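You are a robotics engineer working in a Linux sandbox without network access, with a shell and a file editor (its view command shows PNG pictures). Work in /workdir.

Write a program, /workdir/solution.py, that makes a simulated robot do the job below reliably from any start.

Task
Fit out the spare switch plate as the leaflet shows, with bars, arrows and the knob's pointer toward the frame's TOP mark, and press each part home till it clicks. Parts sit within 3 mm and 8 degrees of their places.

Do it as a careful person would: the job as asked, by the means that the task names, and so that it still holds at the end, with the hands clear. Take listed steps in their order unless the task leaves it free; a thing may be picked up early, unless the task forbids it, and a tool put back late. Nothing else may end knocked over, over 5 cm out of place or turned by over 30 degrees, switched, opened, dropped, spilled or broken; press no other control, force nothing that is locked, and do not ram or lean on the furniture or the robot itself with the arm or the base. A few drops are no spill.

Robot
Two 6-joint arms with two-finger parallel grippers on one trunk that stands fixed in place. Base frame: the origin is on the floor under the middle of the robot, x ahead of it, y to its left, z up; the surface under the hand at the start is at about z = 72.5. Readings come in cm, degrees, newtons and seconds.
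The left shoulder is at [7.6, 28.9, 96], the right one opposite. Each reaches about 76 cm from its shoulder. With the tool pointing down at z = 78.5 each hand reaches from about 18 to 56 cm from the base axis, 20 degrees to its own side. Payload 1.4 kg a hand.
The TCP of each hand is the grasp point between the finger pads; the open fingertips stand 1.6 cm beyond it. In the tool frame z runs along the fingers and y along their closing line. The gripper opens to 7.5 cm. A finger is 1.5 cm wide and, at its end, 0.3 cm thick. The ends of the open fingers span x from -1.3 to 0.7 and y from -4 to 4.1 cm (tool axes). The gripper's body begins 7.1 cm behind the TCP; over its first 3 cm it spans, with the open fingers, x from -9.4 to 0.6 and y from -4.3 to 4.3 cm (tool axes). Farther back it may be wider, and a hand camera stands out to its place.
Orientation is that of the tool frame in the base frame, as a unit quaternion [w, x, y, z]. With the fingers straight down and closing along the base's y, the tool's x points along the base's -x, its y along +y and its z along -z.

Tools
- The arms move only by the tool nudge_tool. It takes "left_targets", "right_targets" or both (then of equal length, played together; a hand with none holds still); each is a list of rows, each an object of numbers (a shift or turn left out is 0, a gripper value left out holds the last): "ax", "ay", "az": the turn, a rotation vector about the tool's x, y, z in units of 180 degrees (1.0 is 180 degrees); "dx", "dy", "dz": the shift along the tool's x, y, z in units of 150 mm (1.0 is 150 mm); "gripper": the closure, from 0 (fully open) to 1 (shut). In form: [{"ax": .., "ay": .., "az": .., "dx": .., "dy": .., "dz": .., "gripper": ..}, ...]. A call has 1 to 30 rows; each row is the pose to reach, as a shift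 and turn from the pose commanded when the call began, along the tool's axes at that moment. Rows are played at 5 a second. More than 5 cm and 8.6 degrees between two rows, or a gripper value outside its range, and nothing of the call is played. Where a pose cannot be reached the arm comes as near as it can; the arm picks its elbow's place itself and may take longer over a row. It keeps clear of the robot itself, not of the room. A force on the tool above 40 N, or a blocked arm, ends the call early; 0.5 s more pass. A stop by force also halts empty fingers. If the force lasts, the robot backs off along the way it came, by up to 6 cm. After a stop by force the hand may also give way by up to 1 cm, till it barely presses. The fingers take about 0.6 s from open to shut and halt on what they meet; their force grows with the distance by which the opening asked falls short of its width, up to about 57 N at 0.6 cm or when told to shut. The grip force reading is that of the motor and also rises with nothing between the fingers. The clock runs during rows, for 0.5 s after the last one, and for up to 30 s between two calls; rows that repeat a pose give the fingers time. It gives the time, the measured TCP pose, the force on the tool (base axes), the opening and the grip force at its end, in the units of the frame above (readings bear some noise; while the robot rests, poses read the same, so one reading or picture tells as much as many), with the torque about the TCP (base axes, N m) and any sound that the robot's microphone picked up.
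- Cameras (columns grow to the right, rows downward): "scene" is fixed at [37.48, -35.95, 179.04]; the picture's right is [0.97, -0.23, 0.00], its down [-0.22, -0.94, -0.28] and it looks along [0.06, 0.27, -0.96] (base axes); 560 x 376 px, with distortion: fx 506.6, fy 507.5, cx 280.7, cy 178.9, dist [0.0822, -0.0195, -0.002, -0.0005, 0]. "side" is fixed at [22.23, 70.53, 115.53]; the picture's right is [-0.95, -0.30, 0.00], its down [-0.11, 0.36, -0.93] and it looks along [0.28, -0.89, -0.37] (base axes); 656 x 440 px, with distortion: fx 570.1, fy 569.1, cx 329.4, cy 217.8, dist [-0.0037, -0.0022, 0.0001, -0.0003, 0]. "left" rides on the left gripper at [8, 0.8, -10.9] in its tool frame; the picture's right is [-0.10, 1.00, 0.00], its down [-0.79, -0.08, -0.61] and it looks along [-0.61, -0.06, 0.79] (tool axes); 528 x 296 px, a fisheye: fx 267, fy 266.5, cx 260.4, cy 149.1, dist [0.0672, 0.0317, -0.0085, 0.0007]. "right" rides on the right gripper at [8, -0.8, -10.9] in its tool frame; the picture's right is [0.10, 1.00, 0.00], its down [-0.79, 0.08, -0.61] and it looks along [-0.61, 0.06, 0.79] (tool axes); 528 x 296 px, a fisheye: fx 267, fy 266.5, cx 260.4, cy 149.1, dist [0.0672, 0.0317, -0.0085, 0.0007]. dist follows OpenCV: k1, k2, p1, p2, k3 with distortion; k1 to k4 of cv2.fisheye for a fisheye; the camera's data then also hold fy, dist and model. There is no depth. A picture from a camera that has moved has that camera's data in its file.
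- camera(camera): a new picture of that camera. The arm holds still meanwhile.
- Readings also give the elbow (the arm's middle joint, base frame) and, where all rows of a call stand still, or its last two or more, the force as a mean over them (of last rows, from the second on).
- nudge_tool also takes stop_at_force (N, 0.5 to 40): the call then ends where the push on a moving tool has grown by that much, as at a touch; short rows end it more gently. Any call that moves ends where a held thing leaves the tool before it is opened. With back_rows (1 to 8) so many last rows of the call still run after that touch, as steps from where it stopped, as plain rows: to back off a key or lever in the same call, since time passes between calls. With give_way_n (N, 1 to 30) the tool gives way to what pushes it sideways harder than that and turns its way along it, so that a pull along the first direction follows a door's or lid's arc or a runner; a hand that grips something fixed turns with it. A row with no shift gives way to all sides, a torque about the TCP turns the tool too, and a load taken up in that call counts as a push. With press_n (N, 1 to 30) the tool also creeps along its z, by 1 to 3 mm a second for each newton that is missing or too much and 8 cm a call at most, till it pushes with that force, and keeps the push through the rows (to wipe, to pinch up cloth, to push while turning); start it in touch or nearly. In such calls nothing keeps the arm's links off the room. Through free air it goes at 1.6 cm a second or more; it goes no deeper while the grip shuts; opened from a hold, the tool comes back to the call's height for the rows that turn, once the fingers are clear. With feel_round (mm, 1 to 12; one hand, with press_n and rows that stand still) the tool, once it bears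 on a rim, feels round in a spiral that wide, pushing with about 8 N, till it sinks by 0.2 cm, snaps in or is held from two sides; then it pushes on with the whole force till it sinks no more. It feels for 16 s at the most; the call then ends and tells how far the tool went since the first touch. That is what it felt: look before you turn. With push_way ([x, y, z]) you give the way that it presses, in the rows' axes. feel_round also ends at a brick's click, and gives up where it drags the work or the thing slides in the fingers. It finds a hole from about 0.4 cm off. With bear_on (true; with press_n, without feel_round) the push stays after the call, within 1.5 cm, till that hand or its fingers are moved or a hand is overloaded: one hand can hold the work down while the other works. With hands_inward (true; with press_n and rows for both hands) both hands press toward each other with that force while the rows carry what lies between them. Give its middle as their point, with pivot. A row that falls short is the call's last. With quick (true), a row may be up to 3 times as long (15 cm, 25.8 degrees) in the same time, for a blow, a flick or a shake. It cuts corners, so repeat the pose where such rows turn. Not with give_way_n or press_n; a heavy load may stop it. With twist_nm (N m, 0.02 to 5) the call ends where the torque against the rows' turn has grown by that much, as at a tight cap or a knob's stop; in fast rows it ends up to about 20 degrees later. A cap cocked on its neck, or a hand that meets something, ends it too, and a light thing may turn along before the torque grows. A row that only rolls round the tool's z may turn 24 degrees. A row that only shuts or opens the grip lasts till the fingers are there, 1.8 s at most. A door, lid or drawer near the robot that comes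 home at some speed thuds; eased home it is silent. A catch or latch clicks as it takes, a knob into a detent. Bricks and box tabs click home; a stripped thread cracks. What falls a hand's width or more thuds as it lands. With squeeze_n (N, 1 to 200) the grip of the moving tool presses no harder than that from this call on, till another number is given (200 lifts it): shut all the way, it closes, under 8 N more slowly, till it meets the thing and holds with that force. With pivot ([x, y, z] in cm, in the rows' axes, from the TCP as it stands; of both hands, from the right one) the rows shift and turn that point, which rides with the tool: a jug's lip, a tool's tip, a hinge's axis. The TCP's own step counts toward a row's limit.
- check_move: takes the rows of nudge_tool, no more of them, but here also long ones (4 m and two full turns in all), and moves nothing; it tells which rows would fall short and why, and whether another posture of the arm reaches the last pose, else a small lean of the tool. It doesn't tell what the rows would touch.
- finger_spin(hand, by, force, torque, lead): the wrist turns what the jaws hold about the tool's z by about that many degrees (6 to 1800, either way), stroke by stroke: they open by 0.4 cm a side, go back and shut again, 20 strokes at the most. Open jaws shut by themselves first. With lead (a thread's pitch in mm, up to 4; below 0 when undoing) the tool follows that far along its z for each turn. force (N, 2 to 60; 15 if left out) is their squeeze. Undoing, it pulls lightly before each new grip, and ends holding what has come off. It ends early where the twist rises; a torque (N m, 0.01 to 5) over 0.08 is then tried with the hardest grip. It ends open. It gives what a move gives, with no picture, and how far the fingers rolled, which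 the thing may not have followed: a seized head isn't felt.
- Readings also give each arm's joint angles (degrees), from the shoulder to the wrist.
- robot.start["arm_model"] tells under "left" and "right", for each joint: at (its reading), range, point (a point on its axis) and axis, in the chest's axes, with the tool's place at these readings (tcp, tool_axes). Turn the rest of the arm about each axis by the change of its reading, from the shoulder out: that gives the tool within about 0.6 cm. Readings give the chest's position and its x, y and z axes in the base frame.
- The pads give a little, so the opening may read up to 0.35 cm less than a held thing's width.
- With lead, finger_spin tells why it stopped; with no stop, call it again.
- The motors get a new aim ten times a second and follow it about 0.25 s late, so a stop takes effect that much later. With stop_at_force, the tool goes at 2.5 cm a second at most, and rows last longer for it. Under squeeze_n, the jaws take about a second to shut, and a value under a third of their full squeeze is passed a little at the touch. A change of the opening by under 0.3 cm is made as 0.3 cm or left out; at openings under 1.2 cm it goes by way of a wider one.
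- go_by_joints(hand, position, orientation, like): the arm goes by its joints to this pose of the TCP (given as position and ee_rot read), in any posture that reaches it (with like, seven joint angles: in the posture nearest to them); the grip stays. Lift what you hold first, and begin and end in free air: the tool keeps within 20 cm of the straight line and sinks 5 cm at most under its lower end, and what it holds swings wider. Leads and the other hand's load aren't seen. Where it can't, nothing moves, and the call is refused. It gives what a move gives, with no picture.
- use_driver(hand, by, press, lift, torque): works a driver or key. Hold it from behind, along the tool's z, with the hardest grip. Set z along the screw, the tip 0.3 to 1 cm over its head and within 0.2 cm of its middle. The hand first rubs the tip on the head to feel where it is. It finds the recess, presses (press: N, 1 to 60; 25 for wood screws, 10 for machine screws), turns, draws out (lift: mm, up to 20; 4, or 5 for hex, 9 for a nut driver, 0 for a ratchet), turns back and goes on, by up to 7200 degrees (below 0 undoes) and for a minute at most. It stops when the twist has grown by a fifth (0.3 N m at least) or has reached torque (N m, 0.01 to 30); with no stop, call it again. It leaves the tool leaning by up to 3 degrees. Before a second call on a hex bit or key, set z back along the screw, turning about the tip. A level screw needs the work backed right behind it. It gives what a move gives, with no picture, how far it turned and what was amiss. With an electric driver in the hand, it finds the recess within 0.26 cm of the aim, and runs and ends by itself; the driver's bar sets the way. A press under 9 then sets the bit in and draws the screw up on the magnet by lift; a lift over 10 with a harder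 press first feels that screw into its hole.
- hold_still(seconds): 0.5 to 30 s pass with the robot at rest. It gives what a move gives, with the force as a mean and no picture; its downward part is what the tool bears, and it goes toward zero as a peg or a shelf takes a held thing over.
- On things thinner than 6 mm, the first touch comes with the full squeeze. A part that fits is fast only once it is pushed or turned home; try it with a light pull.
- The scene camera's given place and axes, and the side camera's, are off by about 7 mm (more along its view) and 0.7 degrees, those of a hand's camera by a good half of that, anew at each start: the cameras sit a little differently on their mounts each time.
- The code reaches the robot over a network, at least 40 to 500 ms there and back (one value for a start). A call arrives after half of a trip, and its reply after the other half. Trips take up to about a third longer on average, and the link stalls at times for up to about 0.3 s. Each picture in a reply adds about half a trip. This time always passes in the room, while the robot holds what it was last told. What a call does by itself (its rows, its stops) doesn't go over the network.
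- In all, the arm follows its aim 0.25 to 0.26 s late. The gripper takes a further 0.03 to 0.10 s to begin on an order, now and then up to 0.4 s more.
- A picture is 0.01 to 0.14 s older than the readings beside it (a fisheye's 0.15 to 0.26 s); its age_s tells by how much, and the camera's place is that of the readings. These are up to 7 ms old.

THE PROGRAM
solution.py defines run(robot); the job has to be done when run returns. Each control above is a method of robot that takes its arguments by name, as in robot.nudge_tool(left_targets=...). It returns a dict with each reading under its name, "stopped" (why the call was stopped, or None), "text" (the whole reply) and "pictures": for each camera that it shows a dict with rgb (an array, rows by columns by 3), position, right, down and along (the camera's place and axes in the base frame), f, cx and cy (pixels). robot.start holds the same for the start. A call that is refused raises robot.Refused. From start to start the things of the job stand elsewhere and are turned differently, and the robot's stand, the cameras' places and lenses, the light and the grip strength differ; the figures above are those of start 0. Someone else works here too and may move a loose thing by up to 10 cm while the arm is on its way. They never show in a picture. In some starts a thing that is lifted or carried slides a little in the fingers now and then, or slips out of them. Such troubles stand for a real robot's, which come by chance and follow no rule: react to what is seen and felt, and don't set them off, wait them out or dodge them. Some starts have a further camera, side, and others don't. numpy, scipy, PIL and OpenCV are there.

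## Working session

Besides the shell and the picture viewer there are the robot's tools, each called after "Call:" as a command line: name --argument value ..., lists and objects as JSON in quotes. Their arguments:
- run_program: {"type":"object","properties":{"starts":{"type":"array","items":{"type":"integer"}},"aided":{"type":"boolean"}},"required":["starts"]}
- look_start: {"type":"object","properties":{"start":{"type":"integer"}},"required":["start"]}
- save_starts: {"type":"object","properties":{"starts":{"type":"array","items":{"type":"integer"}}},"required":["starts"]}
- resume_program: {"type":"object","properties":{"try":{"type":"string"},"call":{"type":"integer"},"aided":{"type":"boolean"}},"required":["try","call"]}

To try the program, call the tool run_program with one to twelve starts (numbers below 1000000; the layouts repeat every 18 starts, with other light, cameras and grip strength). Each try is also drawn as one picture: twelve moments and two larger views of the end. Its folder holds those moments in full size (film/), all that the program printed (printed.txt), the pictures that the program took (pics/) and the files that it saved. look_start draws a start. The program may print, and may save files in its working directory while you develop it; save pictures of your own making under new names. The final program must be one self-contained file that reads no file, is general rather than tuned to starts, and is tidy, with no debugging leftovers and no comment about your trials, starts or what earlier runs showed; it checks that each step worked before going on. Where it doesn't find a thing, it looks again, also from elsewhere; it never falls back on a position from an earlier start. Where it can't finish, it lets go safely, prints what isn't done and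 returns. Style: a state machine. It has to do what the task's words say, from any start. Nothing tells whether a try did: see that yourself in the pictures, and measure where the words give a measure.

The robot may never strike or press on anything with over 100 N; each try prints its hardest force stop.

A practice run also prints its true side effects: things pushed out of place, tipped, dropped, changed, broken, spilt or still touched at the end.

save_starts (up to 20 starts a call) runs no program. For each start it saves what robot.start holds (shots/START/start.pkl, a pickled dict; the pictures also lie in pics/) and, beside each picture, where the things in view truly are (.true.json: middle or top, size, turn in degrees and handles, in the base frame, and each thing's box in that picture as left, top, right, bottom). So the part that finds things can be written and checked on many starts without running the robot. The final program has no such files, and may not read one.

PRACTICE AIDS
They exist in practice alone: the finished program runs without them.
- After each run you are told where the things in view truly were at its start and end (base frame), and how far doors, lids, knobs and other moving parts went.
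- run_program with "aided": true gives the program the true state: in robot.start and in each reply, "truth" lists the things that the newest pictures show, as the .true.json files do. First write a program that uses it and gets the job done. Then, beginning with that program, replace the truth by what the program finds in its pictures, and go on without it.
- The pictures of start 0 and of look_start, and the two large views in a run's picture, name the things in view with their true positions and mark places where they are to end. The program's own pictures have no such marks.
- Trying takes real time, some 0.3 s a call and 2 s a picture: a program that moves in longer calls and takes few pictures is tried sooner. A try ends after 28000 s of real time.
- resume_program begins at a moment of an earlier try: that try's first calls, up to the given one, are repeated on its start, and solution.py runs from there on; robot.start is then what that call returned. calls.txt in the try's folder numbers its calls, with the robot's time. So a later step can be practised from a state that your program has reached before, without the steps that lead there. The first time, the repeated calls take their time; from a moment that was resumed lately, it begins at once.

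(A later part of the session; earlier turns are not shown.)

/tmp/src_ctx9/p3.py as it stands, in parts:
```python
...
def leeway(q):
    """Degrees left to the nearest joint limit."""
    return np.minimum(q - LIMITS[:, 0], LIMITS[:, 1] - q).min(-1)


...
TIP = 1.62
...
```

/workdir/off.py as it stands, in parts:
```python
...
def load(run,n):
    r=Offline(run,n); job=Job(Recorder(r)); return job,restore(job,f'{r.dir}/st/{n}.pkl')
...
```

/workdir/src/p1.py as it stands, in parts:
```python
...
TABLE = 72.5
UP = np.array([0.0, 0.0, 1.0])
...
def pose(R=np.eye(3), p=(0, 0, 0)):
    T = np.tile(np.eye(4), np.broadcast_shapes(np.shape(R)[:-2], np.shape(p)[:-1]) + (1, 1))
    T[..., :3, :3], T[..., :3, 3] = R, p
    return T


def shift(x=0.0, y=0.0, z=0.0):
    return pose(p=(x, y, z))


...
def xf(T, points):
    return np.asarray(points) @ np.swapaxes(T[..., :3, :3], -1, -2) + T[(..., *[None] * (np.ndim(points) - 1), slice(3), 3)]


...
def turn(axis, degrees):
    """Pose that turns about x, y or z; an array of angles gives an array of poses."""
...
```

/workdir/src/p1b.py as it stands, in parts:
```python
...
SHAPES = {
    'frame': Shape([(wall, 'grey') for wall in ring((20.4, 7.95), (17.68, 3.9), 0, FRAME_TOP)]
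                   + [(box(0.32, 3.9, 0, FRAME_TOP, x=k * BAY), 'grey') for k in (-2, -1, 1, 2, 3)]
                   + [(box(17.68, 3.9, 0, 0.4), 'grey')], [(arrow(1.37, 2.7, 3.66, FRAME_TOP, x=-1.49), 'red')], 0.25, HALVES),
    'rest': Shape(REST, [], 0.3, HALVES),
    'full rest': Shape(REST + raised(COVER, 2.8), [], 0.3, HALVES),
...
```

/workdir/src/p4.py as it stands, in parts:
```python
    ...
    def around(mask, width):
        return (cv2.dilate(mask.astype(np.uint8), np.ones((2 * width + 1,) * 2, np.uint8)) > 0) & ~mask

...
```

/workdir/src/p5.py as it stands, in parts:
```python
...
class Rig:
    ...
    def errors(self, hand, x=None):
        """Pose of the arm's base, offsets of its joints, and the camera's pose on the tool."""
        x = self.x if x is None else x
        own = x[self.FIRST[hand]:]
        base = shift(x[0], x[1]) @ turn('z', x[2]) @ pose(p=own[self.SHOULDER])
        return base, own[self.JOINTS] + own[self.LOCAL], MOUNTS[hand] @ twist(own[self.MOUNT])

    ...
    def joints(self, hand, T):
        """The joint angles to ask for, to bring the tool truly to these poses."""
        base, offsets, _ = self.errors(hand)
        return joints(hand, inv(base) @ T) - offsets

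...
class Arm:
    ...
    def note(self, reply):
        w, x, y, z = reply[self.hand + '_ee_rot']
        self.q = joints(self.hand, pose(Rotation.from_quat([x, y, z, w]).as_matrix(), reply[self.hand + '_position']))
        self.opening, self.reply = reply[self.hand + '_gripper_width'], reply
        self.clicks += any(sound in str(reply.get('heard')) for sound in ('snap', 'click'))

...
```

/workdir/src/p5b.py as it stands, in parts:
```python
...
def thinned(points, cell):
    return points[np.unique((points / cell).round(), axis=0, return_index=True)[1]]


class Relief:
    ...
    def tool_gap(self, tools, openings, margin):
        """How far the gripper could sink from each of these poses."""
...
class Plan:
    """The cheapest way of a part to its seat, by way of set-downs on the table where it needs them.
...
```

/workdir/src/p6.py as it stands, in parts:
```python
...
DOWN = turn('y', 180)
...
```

View /workdir/v/mo1.jpg

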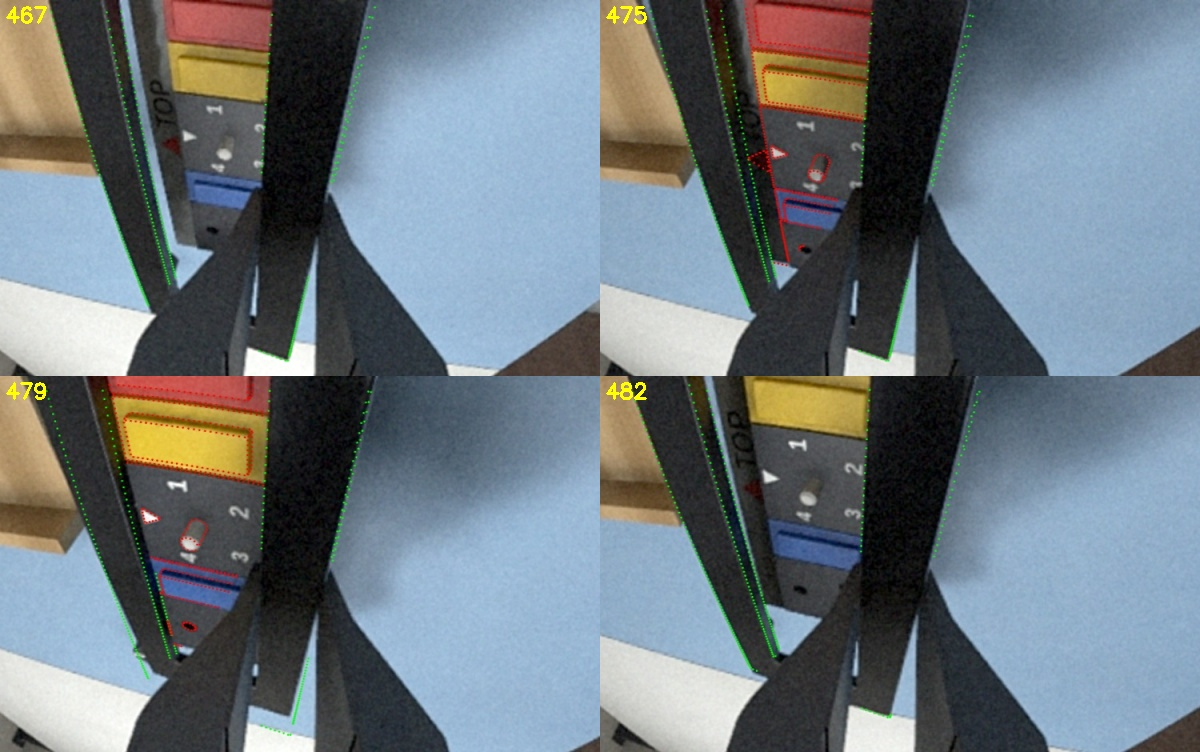

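View /workdir/v/mo.jpg

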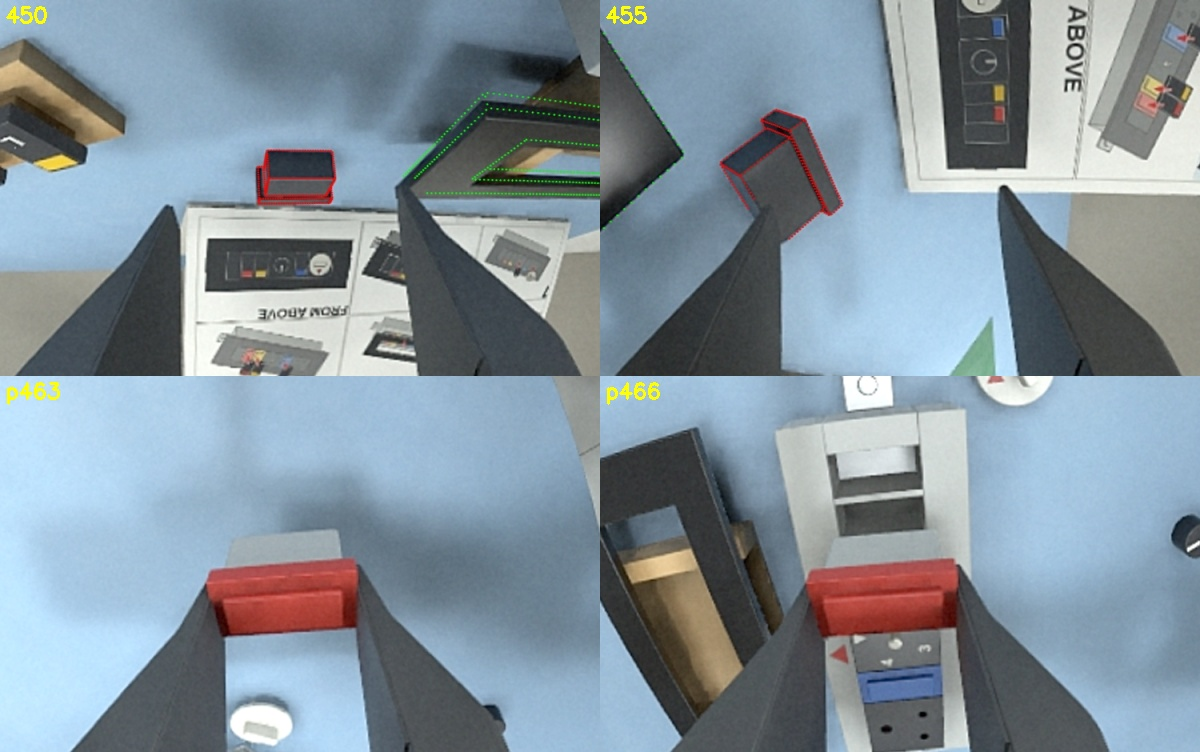

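```bash
cd /workdir && cat src/p3.py off.py t16.py; grep -n "def drag" -A32 /tmp/src_ctx9/p5b.py; grep -n "drag" runs/0*/log.txt | head -30
```

```text
# ---------------------------------------------------------------- the robot's build

SHOULDERS = {'left': np.array([6.0, 30.0, 96.0]), 'right': np.array([6.0, -30.0, 96.0])}
LIMITS = np.array([[-120, 120], [-88, 118], [24, 175], [-88, 88], [-88, 88], [-118, 118]])
STIFFNESS = np.array([8000, 8000, 8000, 1000, 1000, 1000])  # N cm per radian
WRIST = np.array([4.4, 0.0, 16.63])
UPPER_ARM, FOREARM = 26.4, np.hypot(24.5, 6.0)


def links(hand, q):
    """Poses of the upper arm, forearm, wrist, hand and tool at the joint angles q (degrees)."""
    a = np.moveaxis(np.asarray(q, float), -1, 0)
    upper = pose(p=SHOULDERS[hand]) @ turn('z', a[0]) @ shift(2.0) @ turn('y', a[1])
    fore = upper @ shift(z=UPPER_ARM) @ turn('y', a[2] - 90)
    wrist = fore @ shift(24.5, 0.0, 6.0) @ turn('y', a[3])
    palm = wrist @ shift(7.4) @ turn('z', a[4]) @ turn('x', a[5]) @ turn('y', 90)
    return upper, fore, wrist, palm, palm @ pose(p=WRIST)


def forward(hand, q):
    return links(hand, q)[-1]


def joints(hand, T):
    """Joint angles for tool poses. Out of reach, the elbow lies beyond its limit."""
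    R = T[..., :3, :3]
    x, y, z = np.moveaxis(T[..., :3, 3] - R @ WRIST - SHOULDERS[hand], -1, 0)
    swing = np.degrees(np.arctan2(y, x))
    M = turn('z', -swing)[..., :3, :3] @ R
    pitch = np.arctan2(-M[..., 2, 2], M[..., 0, 2])
    yaw = np.degrees(np.arcsin(np.clip(M[..., 1, 2], -1, 1)))
    N = (turn('z', -yaw) @ turn('y', -np.degrees(pitch)))[..., :3, :3] @ M
    roll = np.degrees(np.arctan2(N[..., 2, 1], N[..., 1, 1]))
    u, v = np.hypot(x, y) - 2.0 - 7.4 * np.cos(pitch), z + 7.4 * np.sin(pitch)
    d = np.clip(np.hypot(u, v), 2, UPPER_ARM + FOREARM - 1e-6)
    lift = 90 - np.degrees(np.arctan2(v, u) + np.arccos((UPPER_ARM ** 2 + d * d - FOREARM ** 2) / (2 * UPPER_ARM * d)))
    elbow = 180 + np.degrees(np.arctan2(6, 24.5) - np.arccos((UPPER_ARM ** 2 + FOREARM ** 2 - d * d) / (2 * UPPER_ARM * FOREARM)))
    return np.stack([swing, lift, elbow, np.degrees(pitch) - lift - elbow + 90, yaw, roll], -1)


def within_limits(q):
    """The nearest postures that the joints allow. An elbow that is too straight is bent about the line to the wrist."""
    q = q + np.maximum(LIMITS[2, 0] + 1 - q[..., 2:3], 0) * [0, -0.49, 1, -0.51, 0, 0]
    return np.clip(q, LIMITS[:, 0] + 1, LIMITS[:, 1] - 1)


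def pushing(hand, q, point, force):
    """The posture to aim at, for an arm that stays in the posture q to press at a point of its tool with a force."""
    levers = (xf(forward(hand, q + 0.01 * np.eye(6)), point) - xf(forward(hand, q), point)) / np.radians(0.01)
    return q + np.degrees(levers @ force / STIFFNESS)


def leeway(q):
    """Degrees left to the nearest joint limit."""
    return np.minimum(q - LIMITS[:, 0], LIMITS[:, 1] - q).min(-1)


def slab(*levels):
    """Convex solid through rectangles (z, x from, x to, y from, y to)."""
    return np.array([[x, y, z] for z, x0, x1, y0, y1 in levels for x in (x0, x1) for y in (y0, y1)]), 'black'


TIP = 1.62
FINGER = Shape([slab((TIP, -0.55, 0.65, 0, 0.3), (-1.1, -2.95, 0.65, 0, 0.8)),
                slab((-1.1, -2.95, 0.65, 0, 0.8), (-3.5, -5.1, 0.65, 0, 1.8)),
                slab((-3.5, -5.1, 0.65, 0, 1.8), (-4.8, -9.4, 0.65, 0, 2.4), (-5.6, -9.4, 0.65, 0, 2.4))], spacing=0.3)
HAND = Shape([slab((-5.6, -9.4, 0.6, -4.3, 4.3), (-10.1, -9.4, 0.6, -4.3, 4.3)),
              slab((-10.1, -7.6, -1.2, -3.2, 3.2), (-21, -7.6, -1.2, -3.2, 3.2)),
              slab((-11.4, -1.2, 8, -1.5, 1.5), (-12.8, -1.2, 8, -1.5, 1.5)),
              slab((-10.3, 7.2, 10.8, -2.6, 2.6), (-14.0, 7.2, 10.8, -2.6, 2.6))], spacing=1.0)
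LINKS = [Shape([slab((-5, -5, 5, -5, 5), (31, -5, 5, -5, 5))], spacing=5),
         Shape([slab((-4, -4, 29, -4.5, 4.5), (10, -4, 29, -4.5, 4.5))], spacing=5),
         Shape([slab((-4, -4, 12, -4.5, 4.5), (9, -4, 12, -4.5, 4.5))], spacing=5)]
MOUNTS = {hand: pose(Rotation.from_matrix(np.array([[-0.098 * s, 0.995, 0], [-0.787, -0.077 * s, -0.612],
                                                    [-0.609, -0.06 * s, 0.791]]).T).as_matrix(), (8.0, 0.78 * s, -10.9))
          for hand, s in (('left', 1), ('right', -1))}


def fingers(T, opening):
    return [(FINGER, T @ np.diag([1.0, s, 1, 1]) @ shift(y=opening / 2)) for s in (1, -1)]


def gripper(T, opening):
    return fingers(T, opening) + [(HAND, T)]


class FingerOutline:
    """The lines of the two fingers that a hand camera sees against the table."""
    solids, centre, radius = [], np.zeros(3), 0
    CORNERS = np.array([[-5.04, 0.185, -3.5], [-0.54, -0.04, 1.39], [0.81, 0.04, 1.42], [0.61, 0.19, 1.78],
                        [0.52, 0.78, -1.13], [0.46, 2.36, -4.77], [0.58, 2.37, -5.21], [0.78, 2.2, -5.38]])
    STRETCHES = [(0.3, 0.97, 24), (0.15, 0.85, 6), (0.5, 0.5, 1), (0.1, 0.9, 14), (0.06, 0.94, 20), (0.25, 0.75, 4), (0.1, 0.6, 5)]

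    def __init__(self, opening):
        corners = self.CORNERS + (0, opening / 2, 0)
        rows = np.array([[(a + (b - a) * t) * (1, s, 1), unit(b - a) * (1, s, 1)] for s in (1, -1)
                         for a, b, stretch in zip(corners, corners[1:], self.STRETCHES) for t in np.linspace(*stretch)])
        self.edge, self.along = rows[:, 0], rows[:, 1]
        self.normals = np.tile([UP, -UP], (len(rows), 1, 1))
"""offline replay: job,state=load('015',114)"""
import glob,json,os,sys,pickle
for f in sorted(glob.glob('/workdir/src/p*.py'))+['/workdir/x/rec.py']: exec(compile(open(f).read(),f,'exec'))
os.makedirs('/tmp/off',exist_ok=True); os.chdir('/tmp/off')
def load_pic(f):
    d=json.load(open(f[:-4]+'.json')); d['rgb']=cv2.imread(f)[...,::-1].copy(); return d
class Offline:
    class Refused(Exception): pass
    def __init__(s,run,n):
        s.dir=glob.glob(f'/workdir/runs/{run}*')[0]; s.log=pickle.load(open(s.dir+'/rec.pkl','rb'))
        s.base=min(int(os.path.basename(f)[:-4]) for f in glob.glob(s.dir+'/st/*.pkl'))
        cams=[i for i,e in enumerate(s.log) if e[0]=='camera']; files=sorted(glob.glob(s.dir+'/pics/*.png'),key=lambda f:int(os.path.basename(f).split('_')[0]))[-len(cams):]
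        s.files=dict(zip(cams,files)); s.k=n-s.base; s.start=next(e[2] for e in s.log[:s.k][::-1]+s.log if 'left_position' in e[2])
    def nudge_tool(s,**kw):
        if s.k>=len(s.log): raise Stop
        if s.log[s.k][0]!='camera': s.k+=1
        return next(e[2] for e in s.log[:s.k][::-1] if 'left_position' in e[2])
    def hold_still(s,**kw):
        if s.k<len(s.log) and s.log[s.k][0]=='hold_still': s.k+=1
        return next(e[2] for e in s.log[:s.k][::-1]+[(0,0,s.start)] if 'left_position' in e[2])
    def camera(s,camera):
        while s.log[s.k][0]!='camera': s.k+=1
        s.k+=1; assert s.log[s.k-1][1]['camera']==camera; return {'pictures':{camera:load_pic(s.files[s.k-1])}}
def load(run,n):
    r=Offline(run,n); job=Job(Recorder(r)); return job,restore(job,f'{r.dir}/st/{n}.pkl')
def at(run,n):
    """job ready to take the picture of call n"""
    d=glob.glob(f'/workdir/runs/{run}*')[0]; m=max(k for k in (int(os.path.basename(f)[:-4]) for f in glob.glob(d+'/st/*.pkl')) if k<n)
    job,_=load(run,m); r=job.bench.robot.r; r.k=n-1-r.base; job.bench.robot.n=n-1
    for a in job.bench.arms.values(): a.note(next(e[2] for e in r.log[:r.k][::-1]+[(0,0,r.start)] if 'left_position' in e[2])); a.aim=a.q
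    return job,job.bench,job.bench.arms.get(r.log[r.k][1]['camera'])
def show(view,items,f='/workdir/v/o.jpg'): cv2.imwrite(f,overlay(view,items))
exec(open('tp.py').read().split("if __name__")[0]); np.set_printoptions(precision=1,suppress=True)
for i,n in ((2,'yellow switch'),(2,'blank'),(7,'knob'),(13,'red switch'),(11,'blue switch'),(15,'guard')):
    th=dict(L[i])
    for m in LEAFLET:
        if m==n: break
        th[m]=seat_of(m,th)
    for k in range(3):
        t=time.time(); p=Plan(rig,n,th,[]); d=p.drag(th[n])
        if d is None: print(i,n,'none'); break
        th[n]=pose(p=d[2])@th[n]; o=walk(n,dict(th))[0]; print(i,n,d[0],joints(d[0],d[1]),"tip",xf(d[1],TIP*UP)-xf(th[n],SHAPES[n].centre)+d[2],d[2],o,round(time.time()-t))
        if '!' not in o: break
182:    def drag(self, T):
183-        """The hand whose shut fingertips can draw the part to where it is best taken, their first pose, and the shift; or None."""
184-        outline, middle = xf(T, thinned(self.shape.edge, 0.5)), xf(T, self.shape.centre)
185-        shifts = np.array([turn('z', angle)[:3, 0] * length for angle in range(0, 360, 10) for length in (4, 8, 13, 18, 24)])
186-        steps = np.linspace(0.2, 1, 9)[:, None, None] * shifts
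187-        free = (self.around.gap(outline + steps[:, :, None], 0.4) > -0.1).all(0) & (middle[0] + shifts[:, 0] < max(middle[0] + 0.1, 60))
188-        if not free.any():
189-            return None
190-        shifts, steps = shifts[free], steps[:, free]
191-        taking = [self.efforts(pose(p=shifts) @ about(middle, rot(angle * UP)) @ T, self.grips, self.around) for angle in (0, 0.5, 1)]
192-        taking = np.minimum((taking + self.grips.costs + self.onward[:, None]).min((1, 3, 4)), 30).mean(0)
193-        yaw, tilt, pitch = np.mgrid[-180:180:15, -60:61:10, -20:41:10].reshape(3, -1)
194-        tools = shift(*middle[:2], outline[:, 2].max()) @ turn('z', yaw) @ turn('x', tilt) @ turn('y', -pitch) @ DOWN @ shift(z=-TIP)
195-        options = []
196-        for hand in SHOULDERS:
197-            ease = np.minimum(leeway(self.rig.joints(hand, tools)), 14) + 14 * -tools[:, 2, 2]
198-            ease[self.everything.tool_gap(tools, 0, 0.3) < -0.45] = 0
199-            for tool in tools[[k for k in np.argsort(-ease)[:25] if ease[k] > 12]]:
200-                poses = pose(p=steps) @ tool
201-                slack = leeway(self.rig.joints(hand, np.concatenate([poses, 0 * poses[:1] + tool]))).min(0)
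202-                clear = (self.around.tool_gap(poses.reshape(-1, 4, 4), 0, 0.6).reshape(steps.shape[:2]) > 0.3).all(0)
203-                costs = taking + 0.15 * np.linalg.norm(shifts, axis=1) + np.maximum(12 - slack, 0) ** 2 / 30 + 3 * tool[2, 2]
204-                options += [(costs[k], hand, tool, shifts[k]) for k in np.flatnonzero(clear & (slack > 4))]
205-        return min(options, key=lambda option: option[0])[1:] if options else None
206-
207-    def destination(self, hand, grip, width, may_seat=True):
208-        """The poses that take the part in this grip into its seat; or else its one pose on the table; or none."""
209-        h, rolls = list(SHOULDERS).index(hand), np.arange(-2, 3)
210-        fit = FITS[self.name]
211-        seating = self.seating(Grips([[grip]], width, 0), fit.low - fit.caught)[h, :, :, 0, 0]
212-        if may_seat and np.isfinite(seating.min()):
213-            side, twin = np.unravel_index(seating.argmin(), seating.shape)
214-            return self.seat @ way_in(self.name, SIDES[side]) @ self.shape.twins[twin]
runs/029_start20/log.txt:189:    drag left [ -5.39  78.12  41.68  19.64   2.64 -91.83] [-4.17 23.64  0.  ]
runs/029_start20/log.txt:195:    dragged [-4.19 22.93  0.04] [-5.3, -2.3, 2.9]
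runs/029_start20/log.txt:202:    drag left [  12.55   74.83   42.72   32.85    7.98 -102.78] [-16.91   6.16   0.  ]
runs/029_start20/log.txt:208:    dragged [-16.73   5.85  -0.13] [2.0, 1.0, 1.3]
runs/029_start25/log.txt:671:    drag left [-24.48  79.91  48.03   3.29  -4.48  93.65] [-15.43 -18.39   0.  ]
runs/029_start25/log.txt:677:    dragged [-15.06 -16.39  -1.05] [4.6, -3.1, -0.1]
runs/029_start25/log.txt:689:    drag left [-25.96  77.53  50.68   2.84  -3.31  92.72] [-11.57 -13.79   0.  ]
runs/029_start25/log.txt:695:    dragged [-11.97 -12.19  -1.91] [-6.4, 9.7, 4.4]
runs/029_start25/log.txt:707:    drag right [ 24.88  81.01  39.13  17.33  -6.88 102.95] [-2.57  3.06  0.  ]
runs/029_start25/log.txt:713:    dragged [-1.67  2.15  0.23] [5.0, 0.7, 1.4]
runs/029_start25/log.txt:720:    drag left [-21.71  75.28  49.91  15.99   4.01 -95.05] [0. 4. 0.]
runs/029_start25/log.txt:726:    dragged [-0.18  3.09  0.08] [8.0, -4.5, -0.3]
runs/029_start25/log.txt:733:    drag left [-20.62  77.36  39.38  29.15   6.74 -68.6 ] [0. 4. 0.]
runs/029_start25/log.txt:739:    dragged [-0.02  2.88  0.2 ] [0.2, -2.0, 2.4]
runs/029_start25/log.txt:746:    drag left [-16.23  73.6   47.21  30.13   0.68 -90.88] [-3.76  1.37  0.  ]
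runs/029_start25/log.txt:757:    drag left [-16.27  73.36  47.7   29.87   0.63 -90.9 ] [-3.76  1.37  0.  ]
runs/029_start25/log.txt:763:    dragged [-3.29  1.13  0.08] [3.6, -0.9, 1.3]
runs/035_start38/log.txt:183:    drag left [ -5.34  78.82  39.94  20.81   2.58 -92.1 ] [-4.17 23.64  0.  ]
runs/035_start38/log.txt:191:    dragged [-4.29 23.13 -0.18] [3.6, 0.3, -0.3]
runs/035_start38/log.txt:338:    drag left [-24.06  84.65  35.79   9.96   9.75  82.77] [-23.64  -4.17   0.  ]
runs/035_start38/log.txt:345:    dragged [-24.33  -3.82  -1.59] [1.7, -0.9, -2.0]
runs/035_start38/log.txt:398:    drag left [-18.72  84.35  32.61  18.3   -8.96 100.01] [-22.55  -8.21   0.  ]
runs/035_start38/log.txt:405:    dragged [-23.63  -7.29  -1.87] [2.9, -1.3, -1.6]
runs/035_start61/log.txt:704:    drag right [  26.86   89.95   38.64  -13.53   20.63 -105.98] [-10.28 -12.26   0.  ]
runs/035_start61/log.txt:710:    dragged [-10.42 -11.83  -0.06] [4.6, 1.8, -2.0]
```

```bash
cd /workdir && cat > t34.py <<'E'
exec(open('off.py').read())
for n in (450,475,491):
    job,state=load('035_start38',n); b=job.bench; p=Plan(b.rig,'blank',b.things,[]); T=b.things['blank']; self=p
    outline, middle = xf(T, thinned(self.shape.edge, 0.3)), xf(T, self.shape.centre)
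    print(n,'middle',middle,b.rig.errors('left')[0][:3,3],b.rig.errors('left')[1])
    for roll in (90,-90,110,-110):
      for tilt in (40,45,50,55,60):
        heading=np.arange(-60,30,5.); away=turn('z', heading)[:, :3, 0]
        best=None
        for beyond,name in ((((outline - middle) @ away.T).max(0) + 0.7,'support'),):
            tips = middle + away * beyond[:, None]
            tools = pose(p=tips) @ turn('z', heading) @ turn('y', -tilt) @ DOWN @ turn('z', roll) @ shift(z=-TIP)
            tools[:, 2, 3] -= self.everything.tool_gap(tools, 0, 0)
            q=b.rig.joints('left',tools); k=leeway(q).argmax()
            print(roll,tilt,heading[k],q[k],'tip z',xf(tools[k],TIP*UP)[2]-TABLE,'gap',self.around.tool_gap(tools[k:k+1],0,.5))
    break
E
python3 t34.py
```

```text
450 middle [73.31  8.63 73.51] [-0.16  0.36 -0.14] [-0.07 -0.48  0.58  0.36  0.96 -1.9 ]
90 40 -60.0 [-15.73  92.01  13.21  43.33 -27.63 128.66] tip z 1.5271515854592224 gap [0.89]
90 45 -60.0 [-14.96  93.36  13.21  37.73 -30.99 127.21] tip z 1.6426823500123362 gap [0.31]
90 50 -60.0 [-14.24  94.93  13.21  31.68 -34.26 125.34] tip z 1.7625721373151748 gap [-0.29]
90 55 -35.0 [-18.63  87.71  32.13   5.83 -14.32 101.47] tip z 2.782712730534996 gap [0.]
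90 60 -35.0 [-18.39  83.89  42.95  -6.23 -15.3  100.39] tip z 3.515490046819963 gap [0.]
-90 40 -60.0 [-10.44  92.47  13.21  45.31 -30.26 -46.13] tip z 0.6829915072134867 gap [0.05]
-90 45 -60.0 [ -9.68  93.59  13.21  40.2  -33.94 -47.64] tip z 0.8626789471686749 gap [-0.47]
-90 50 0.0 [-17.21  89.12  26.68  15.04  12.13 -99.35] tip z 2.0659854877124957 gap [0.01]
-90 55 0.0 [-17.5   83.2   41.55   1.08  13.29 -98.34] tip z 2.782712730534996 gap [0.]
-90 60 -5.0 [-16.49  81.55  48.13  -9.63   8.96 -93.9 ] tip z 3.515490046819963 gap [0.]
110 40 -35.0 [-18.94  92.83  13.21  34.63 -11.21 124.35] tip z 2.360811351360695 gap [1.91]
110 45 -40.0 [-17.72  94.55  13.21  29.01 -16.52 128.07] tip z 2.3372358065718686 gap [0.72]
110 50 -30.0 [-19.41  91.05  24.75  14.24  -9.06 118.76] tip z 2.4172331761424033 gap [0.59]
110 55 -15.0 [-22.53  89.87  31.43   3.48   5.19 107.57] tip z 2.4956947689892672 gap [-0.05]
110 60 -10.0 [-23.75  89.82  35.7   -5.25  10.91 104.93] tip z 2.6735924774269364 gap [-0.44]
-110 40 -60.0 [ -9.84  93.06  13.21  45.03 -30.54 -65.53] tip z 1.0327241660804702 gap [0.59]
-110 45 -60.0 [ -9.12  94.22  13.21  39.88 -34.24 -67.08] tip z 1.2831838664881303 gap [0.15]
-110 50 -10.0 [ -15.46   84.98   32.96   11.72    3.21 -111.61] tip z 4.318818127455984 gap [0.]
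-110 55 -20.0 [ -13.34   85.21   34.76    4.76   -6.42 -104.26] tip z 5.203853900944992 gap [0.]
-110 60 -20.0 [ -13.26   81.95   44.23   -6.46   -6.81 -104.71] tip z 6.075173287973811 gap [0.]
```

```bash
cd /workdir && cat > t35.py <<'E'
exec(open('off.py').read())
for n0,n1 in ((450,465),(504,520),(242,258)):
    job,state=load('035_start38',n1 if os.path.exists(f'/workdir/runs/035_start38/st/{n1}.pkl') else n0); b=job.bench; r=b.robot.r; a=b.arms['left']
    print(n0,{k:xf(T,SHAPES[k].centre) for k,T in b.things.items() if k in('blank','yellow switch')})
    for k in range(n0,n1):
        e=r.log[k]
        if e[0]=='camera': print(k+1,'camera',r.files[k][-14:]); continue
        a.note(e[2]); print(k+1,e[0],len(e[1].get('left_targets',[])),'tip',xf(a.tool,TIP*UP),a.q,e[2]['left_contact_force'],e[2]['left_gripper_width'])
E
python3 t35.py
```

```text
450 {'yellow switch': array([52.45, 19.91, 75.83]), 'blank': array([73.31,  8.63, 73.51])}
451 nudge_tool 18 tip [73.33  8.57 79.68] [-24.07  77.68  38.69  13.66   9.64  82.55] [-3.3, 1.3, 1.3] 7.51
452 nudge_tool 15 tip [73.35  8.68 79.1 ] [-24.01  78.49  38.28  13.49   9.73  82.9 ] [1.0, -0.5, -0.2] 7.51
453 hold_still 0 tip [73.35  8.68 79.1 ] [-24.01  78.49  38.28  13.49   9.73  82.9 ] [-0.3, -0.2, -0.2] 7.51
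454 hold_still 0 tip [73.35  8.68 79.1 ] [-24.01  78.49  38.28  13.49   9.73  82.9 ] [1.1, -0.3, 0.1] 7.51
455 camera s/506_left.png
456 nudge_tool 4 tip [73.29  8.68 78.87] [-24.01  78.56  38.57  13.24   9.69  82.76] [3.2, -1.7, -0.4] 0.0
457 nudge_tool 17 tip [72.66  8.55 75.84] [-24.54  80.5   41.78   8.16  10.6   82.29] [2.7, -1.2, -0.9] 0.0
458 hold_still 0 tip [72.66  8.55 75.83] [-24.54  80.52  41.77   8.15  10.6   82.29] [3.3, -1.0, -1.9] 0.0
459 nudge_tool 15 tip [72.89  8.56 76.3 ] [-24.39  80.54  40.71   9.05  10.33  82.61] [2.4, -1.8, 0.1] 0.0
460 hold_still 0 tip [72.89  8.56 76.3 ] [-24.39  80.54  40.71   9.05  10.33  82.61] [3.5, -1.3, -1.5] 0.0
461 nudge_tool 3 tip [73.    8.38 75.77] [-24.47  81.53  40.32   7.84  10.24  82.5 ] [-8.0, 3.1, 2.8] 0.0
462 nudge_tool 30 tip [57.16  6.39 72.89] [-34.94  58.2   95.28 -17.74  17.45  74.41] [3.3, -0.7, -0.5] 0.0
463 nudge_tool 13 tip [48.46  4.67 73.22] [-44.17  50.45 112.16 -24.09  23.76  67.68] [1.7, -0.9, -2.0] 0.0
464 nudge_tool 5 tip [48.52  4.62 77.6 ] [-44.09  42.55 113.04 -17.19  23.51  67.87] [0.2, 0.4, -2.1] 0.0
465 nudge_tool 14 tip [48.85  6.14 78.79] [-34.25  62.1   50.58  65.67  -0.82  72.57] [-2.8, 2.7, 0.5] 7.51
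504 {'yellow switch': array([52.45, 19.91, 75.83]), 'blank': array([74.05,  9.09, 73.51])}
505 nudge_tool 20 tip [74.16  8.98 79.77] [-18.83  78.18  33.94  22.52  -8.75  99.8 ] [-1.0, 0.4, 0.6] 7.51
506 nudge_tool 15 tip [74.05  9.05 79.19] [-18.76  78.51  34.31  22.17  -8.96  99.78] [-14.9, 4.2, 0.8] 7.51
507 hold_still 0 tip [74.07  9.01 79.26] [-18.79  78.42  34.45  21.97  -8.92  99.75] [-2.6, 1.3, 0.2] 7.51
508 hold_still 0 tip [74.08  9.01 79.27] [-18.79  78.47  34.32  22.05  -8.92  99.75] [-1.4, 0.9, -0.9] 7.51
509 hold_still 0 tip [74.08  9.   79.27] [-18.8   78.49  34.29  22.07  -8.91  99.74] [-2.0, 0.7, 0.1] 7.51
510 camera s/562_left.png
511 nudge_tool 4 tip [74.23  9.01 79.74] [-18.74  78.54  33.27  22.82  -8.97  99.81] [-3.5, 1.2, 0.3] 0.0
512 nudge_tool 17 tip [73.49  8.64 76.42] [-19.44  79.27  39.42  16.03  -8.12  99.53] [1.6, -1.2, -0.2] 0.0
513 hold_still 0 tip [73.49  8.64 76.41] [-19.44  79.28  39.42  16.02  -8.12  99.53] [2.5, -0.8, -0.1] 0.0
514 nudge_tool 15 tip [73.25  8.56 76.03] [-19.6   79.22  40.17  15.65  -7.96  99.24] [-0.1, -0.2, -0.1] 0.0
515 hold_still 0 tip [73.25  8.56 76.03] [-19.6   79.22  40.17  15.65  -7.96  99.24] [-0.4, -0.3, 0.0] 0.0
516 nudge_tool 3 tip [73.42  8.45 75.26] [-19.64  80.74  39.18  14.68  -7.99  99.21] [10.8, -4.1, -1.2] 0.0
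517 nudge_tool 30 tip [58.12  4.25 72.9 ] [-31.14  57.06  93.1  -12.04   0.01  90.85] [2.6, 0.0, -0.3] 0.0
518 nudge_tool 13 tip [49.65  1.25 72.93] [-40.7   49.91 108.91 -19.68   5.95  84.06] [2.9, -1.3, -1.6] 0.0
519 nudge_tool 5 tip [49.69  1.22 77.33] [-40.69  42.45 109.28 -12.59   5.95  84.07] [0.4, 0.5, -1.8] 0.0
520 nudge_tool 13 tip [51.48  2.87 78.4 ] [-42.17  68.98  43.93  65.2   18.74  95.1 ] [-1.8, 2.0, -0.1] 7.48
242 {'blank': array([72.53,  8.61, 73.51]), 'yellow switch': array([74.24, 20.66, 73.53])}
243 nudge_tool 16 tip [74.27 20.38 79.58] [ -5.53  73.98  39.1   26.24   2.43 -91.95] [15.3, -0.5, -1.4] 7.51
244 nudge_tool 15 tip [74.29 20.72 79.35] [ -5.2   74.35  38.78  26.4    2.26 -91.87] [0.8, -0.2, 0.7] 7.51
245 hold_still 0 tip [74.29 20.73 79.35] [ -5.19  74.34  38.79  26.4    2.26 -91.86] [0.5, 0.0, -0.4] 7.51
246 hold_still 0 tip [74.29 20.73 79.35] [ -5.19  74.34  38.79  26.4    2.26 -91.86] [1.1, -0.4, -0.3] 7.51
247 camera s/287_left.png
248 nudge_tool 4 tip [74.28 20.73 79.35] [ -5.19  74.29  38.89  26.34   2.26 -91.86] [0.8, 0.6, -0.2] 0.0
249 nudge_tool 17 tip [74.24 20.57 76.52] [ -5.56  76.72  40.49  22.26   3.12 -92.16] [-3.4, 0.1, 1.1] 0.0
250 hold_still 0 tip [74.25 20.57 76.52] [ -5.56  76.77  40.39  22.31   3.11 -92.16] [-3.6, 0.3, 0.6] 0.0
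251 nudge_tool 15 tip [73.96 20.59 75.64] [ -5.49  77.23  41.13  21.7    2.83 -92.3 ] [3.2, -0.1, 0.1] 0.0
252 hold_still 0 tip [73.96 20.59 75.64] [ -5.49  77.23  41.13  21.7    2.83 -92.3 ] [3.1, -0.1, -0.8] 0.0
253 nudge_tool 15 tip [74.06 20.63 76.23] [ -5.46  76.6   41.24  21.87   2.87 -91.9 ] [3.7, 0.2, -1.3] 0.0
254 hold_still 0 tip [74.06 20.64 76.23] [ -5.5   76.47  41.57  21.61   3.04 -92.05] [3.6, -0.4, -0.8] 0.0
255 hold_still 0 tip [74.06 20.64 76.23] [ -5.5   76.47  41.57  21.61   3.04 -92.05] [3.8, -0.1, 0.0] 0.0
256 nudge_tool 3 tip [74.48 20.63 75.65] [ -5.39  78.    40.4   20.38   2.74 -92.11] [-8.8, 0.6, 2.5] 0.0
257 nudge_tool 30 tip [71.28 35.78 74.79] [ 10.41  71.28  55.4   13.82  -7.68 -79.93] [4.6, 0.0, 0.4] 0.0
258 nudge_tool 12 tip [69.84 43.75 74.83] [ 18.85  73.68  50.01  18.14 -13.06 -73.19] [3.6, 0.3, -0.3] 0.0
```

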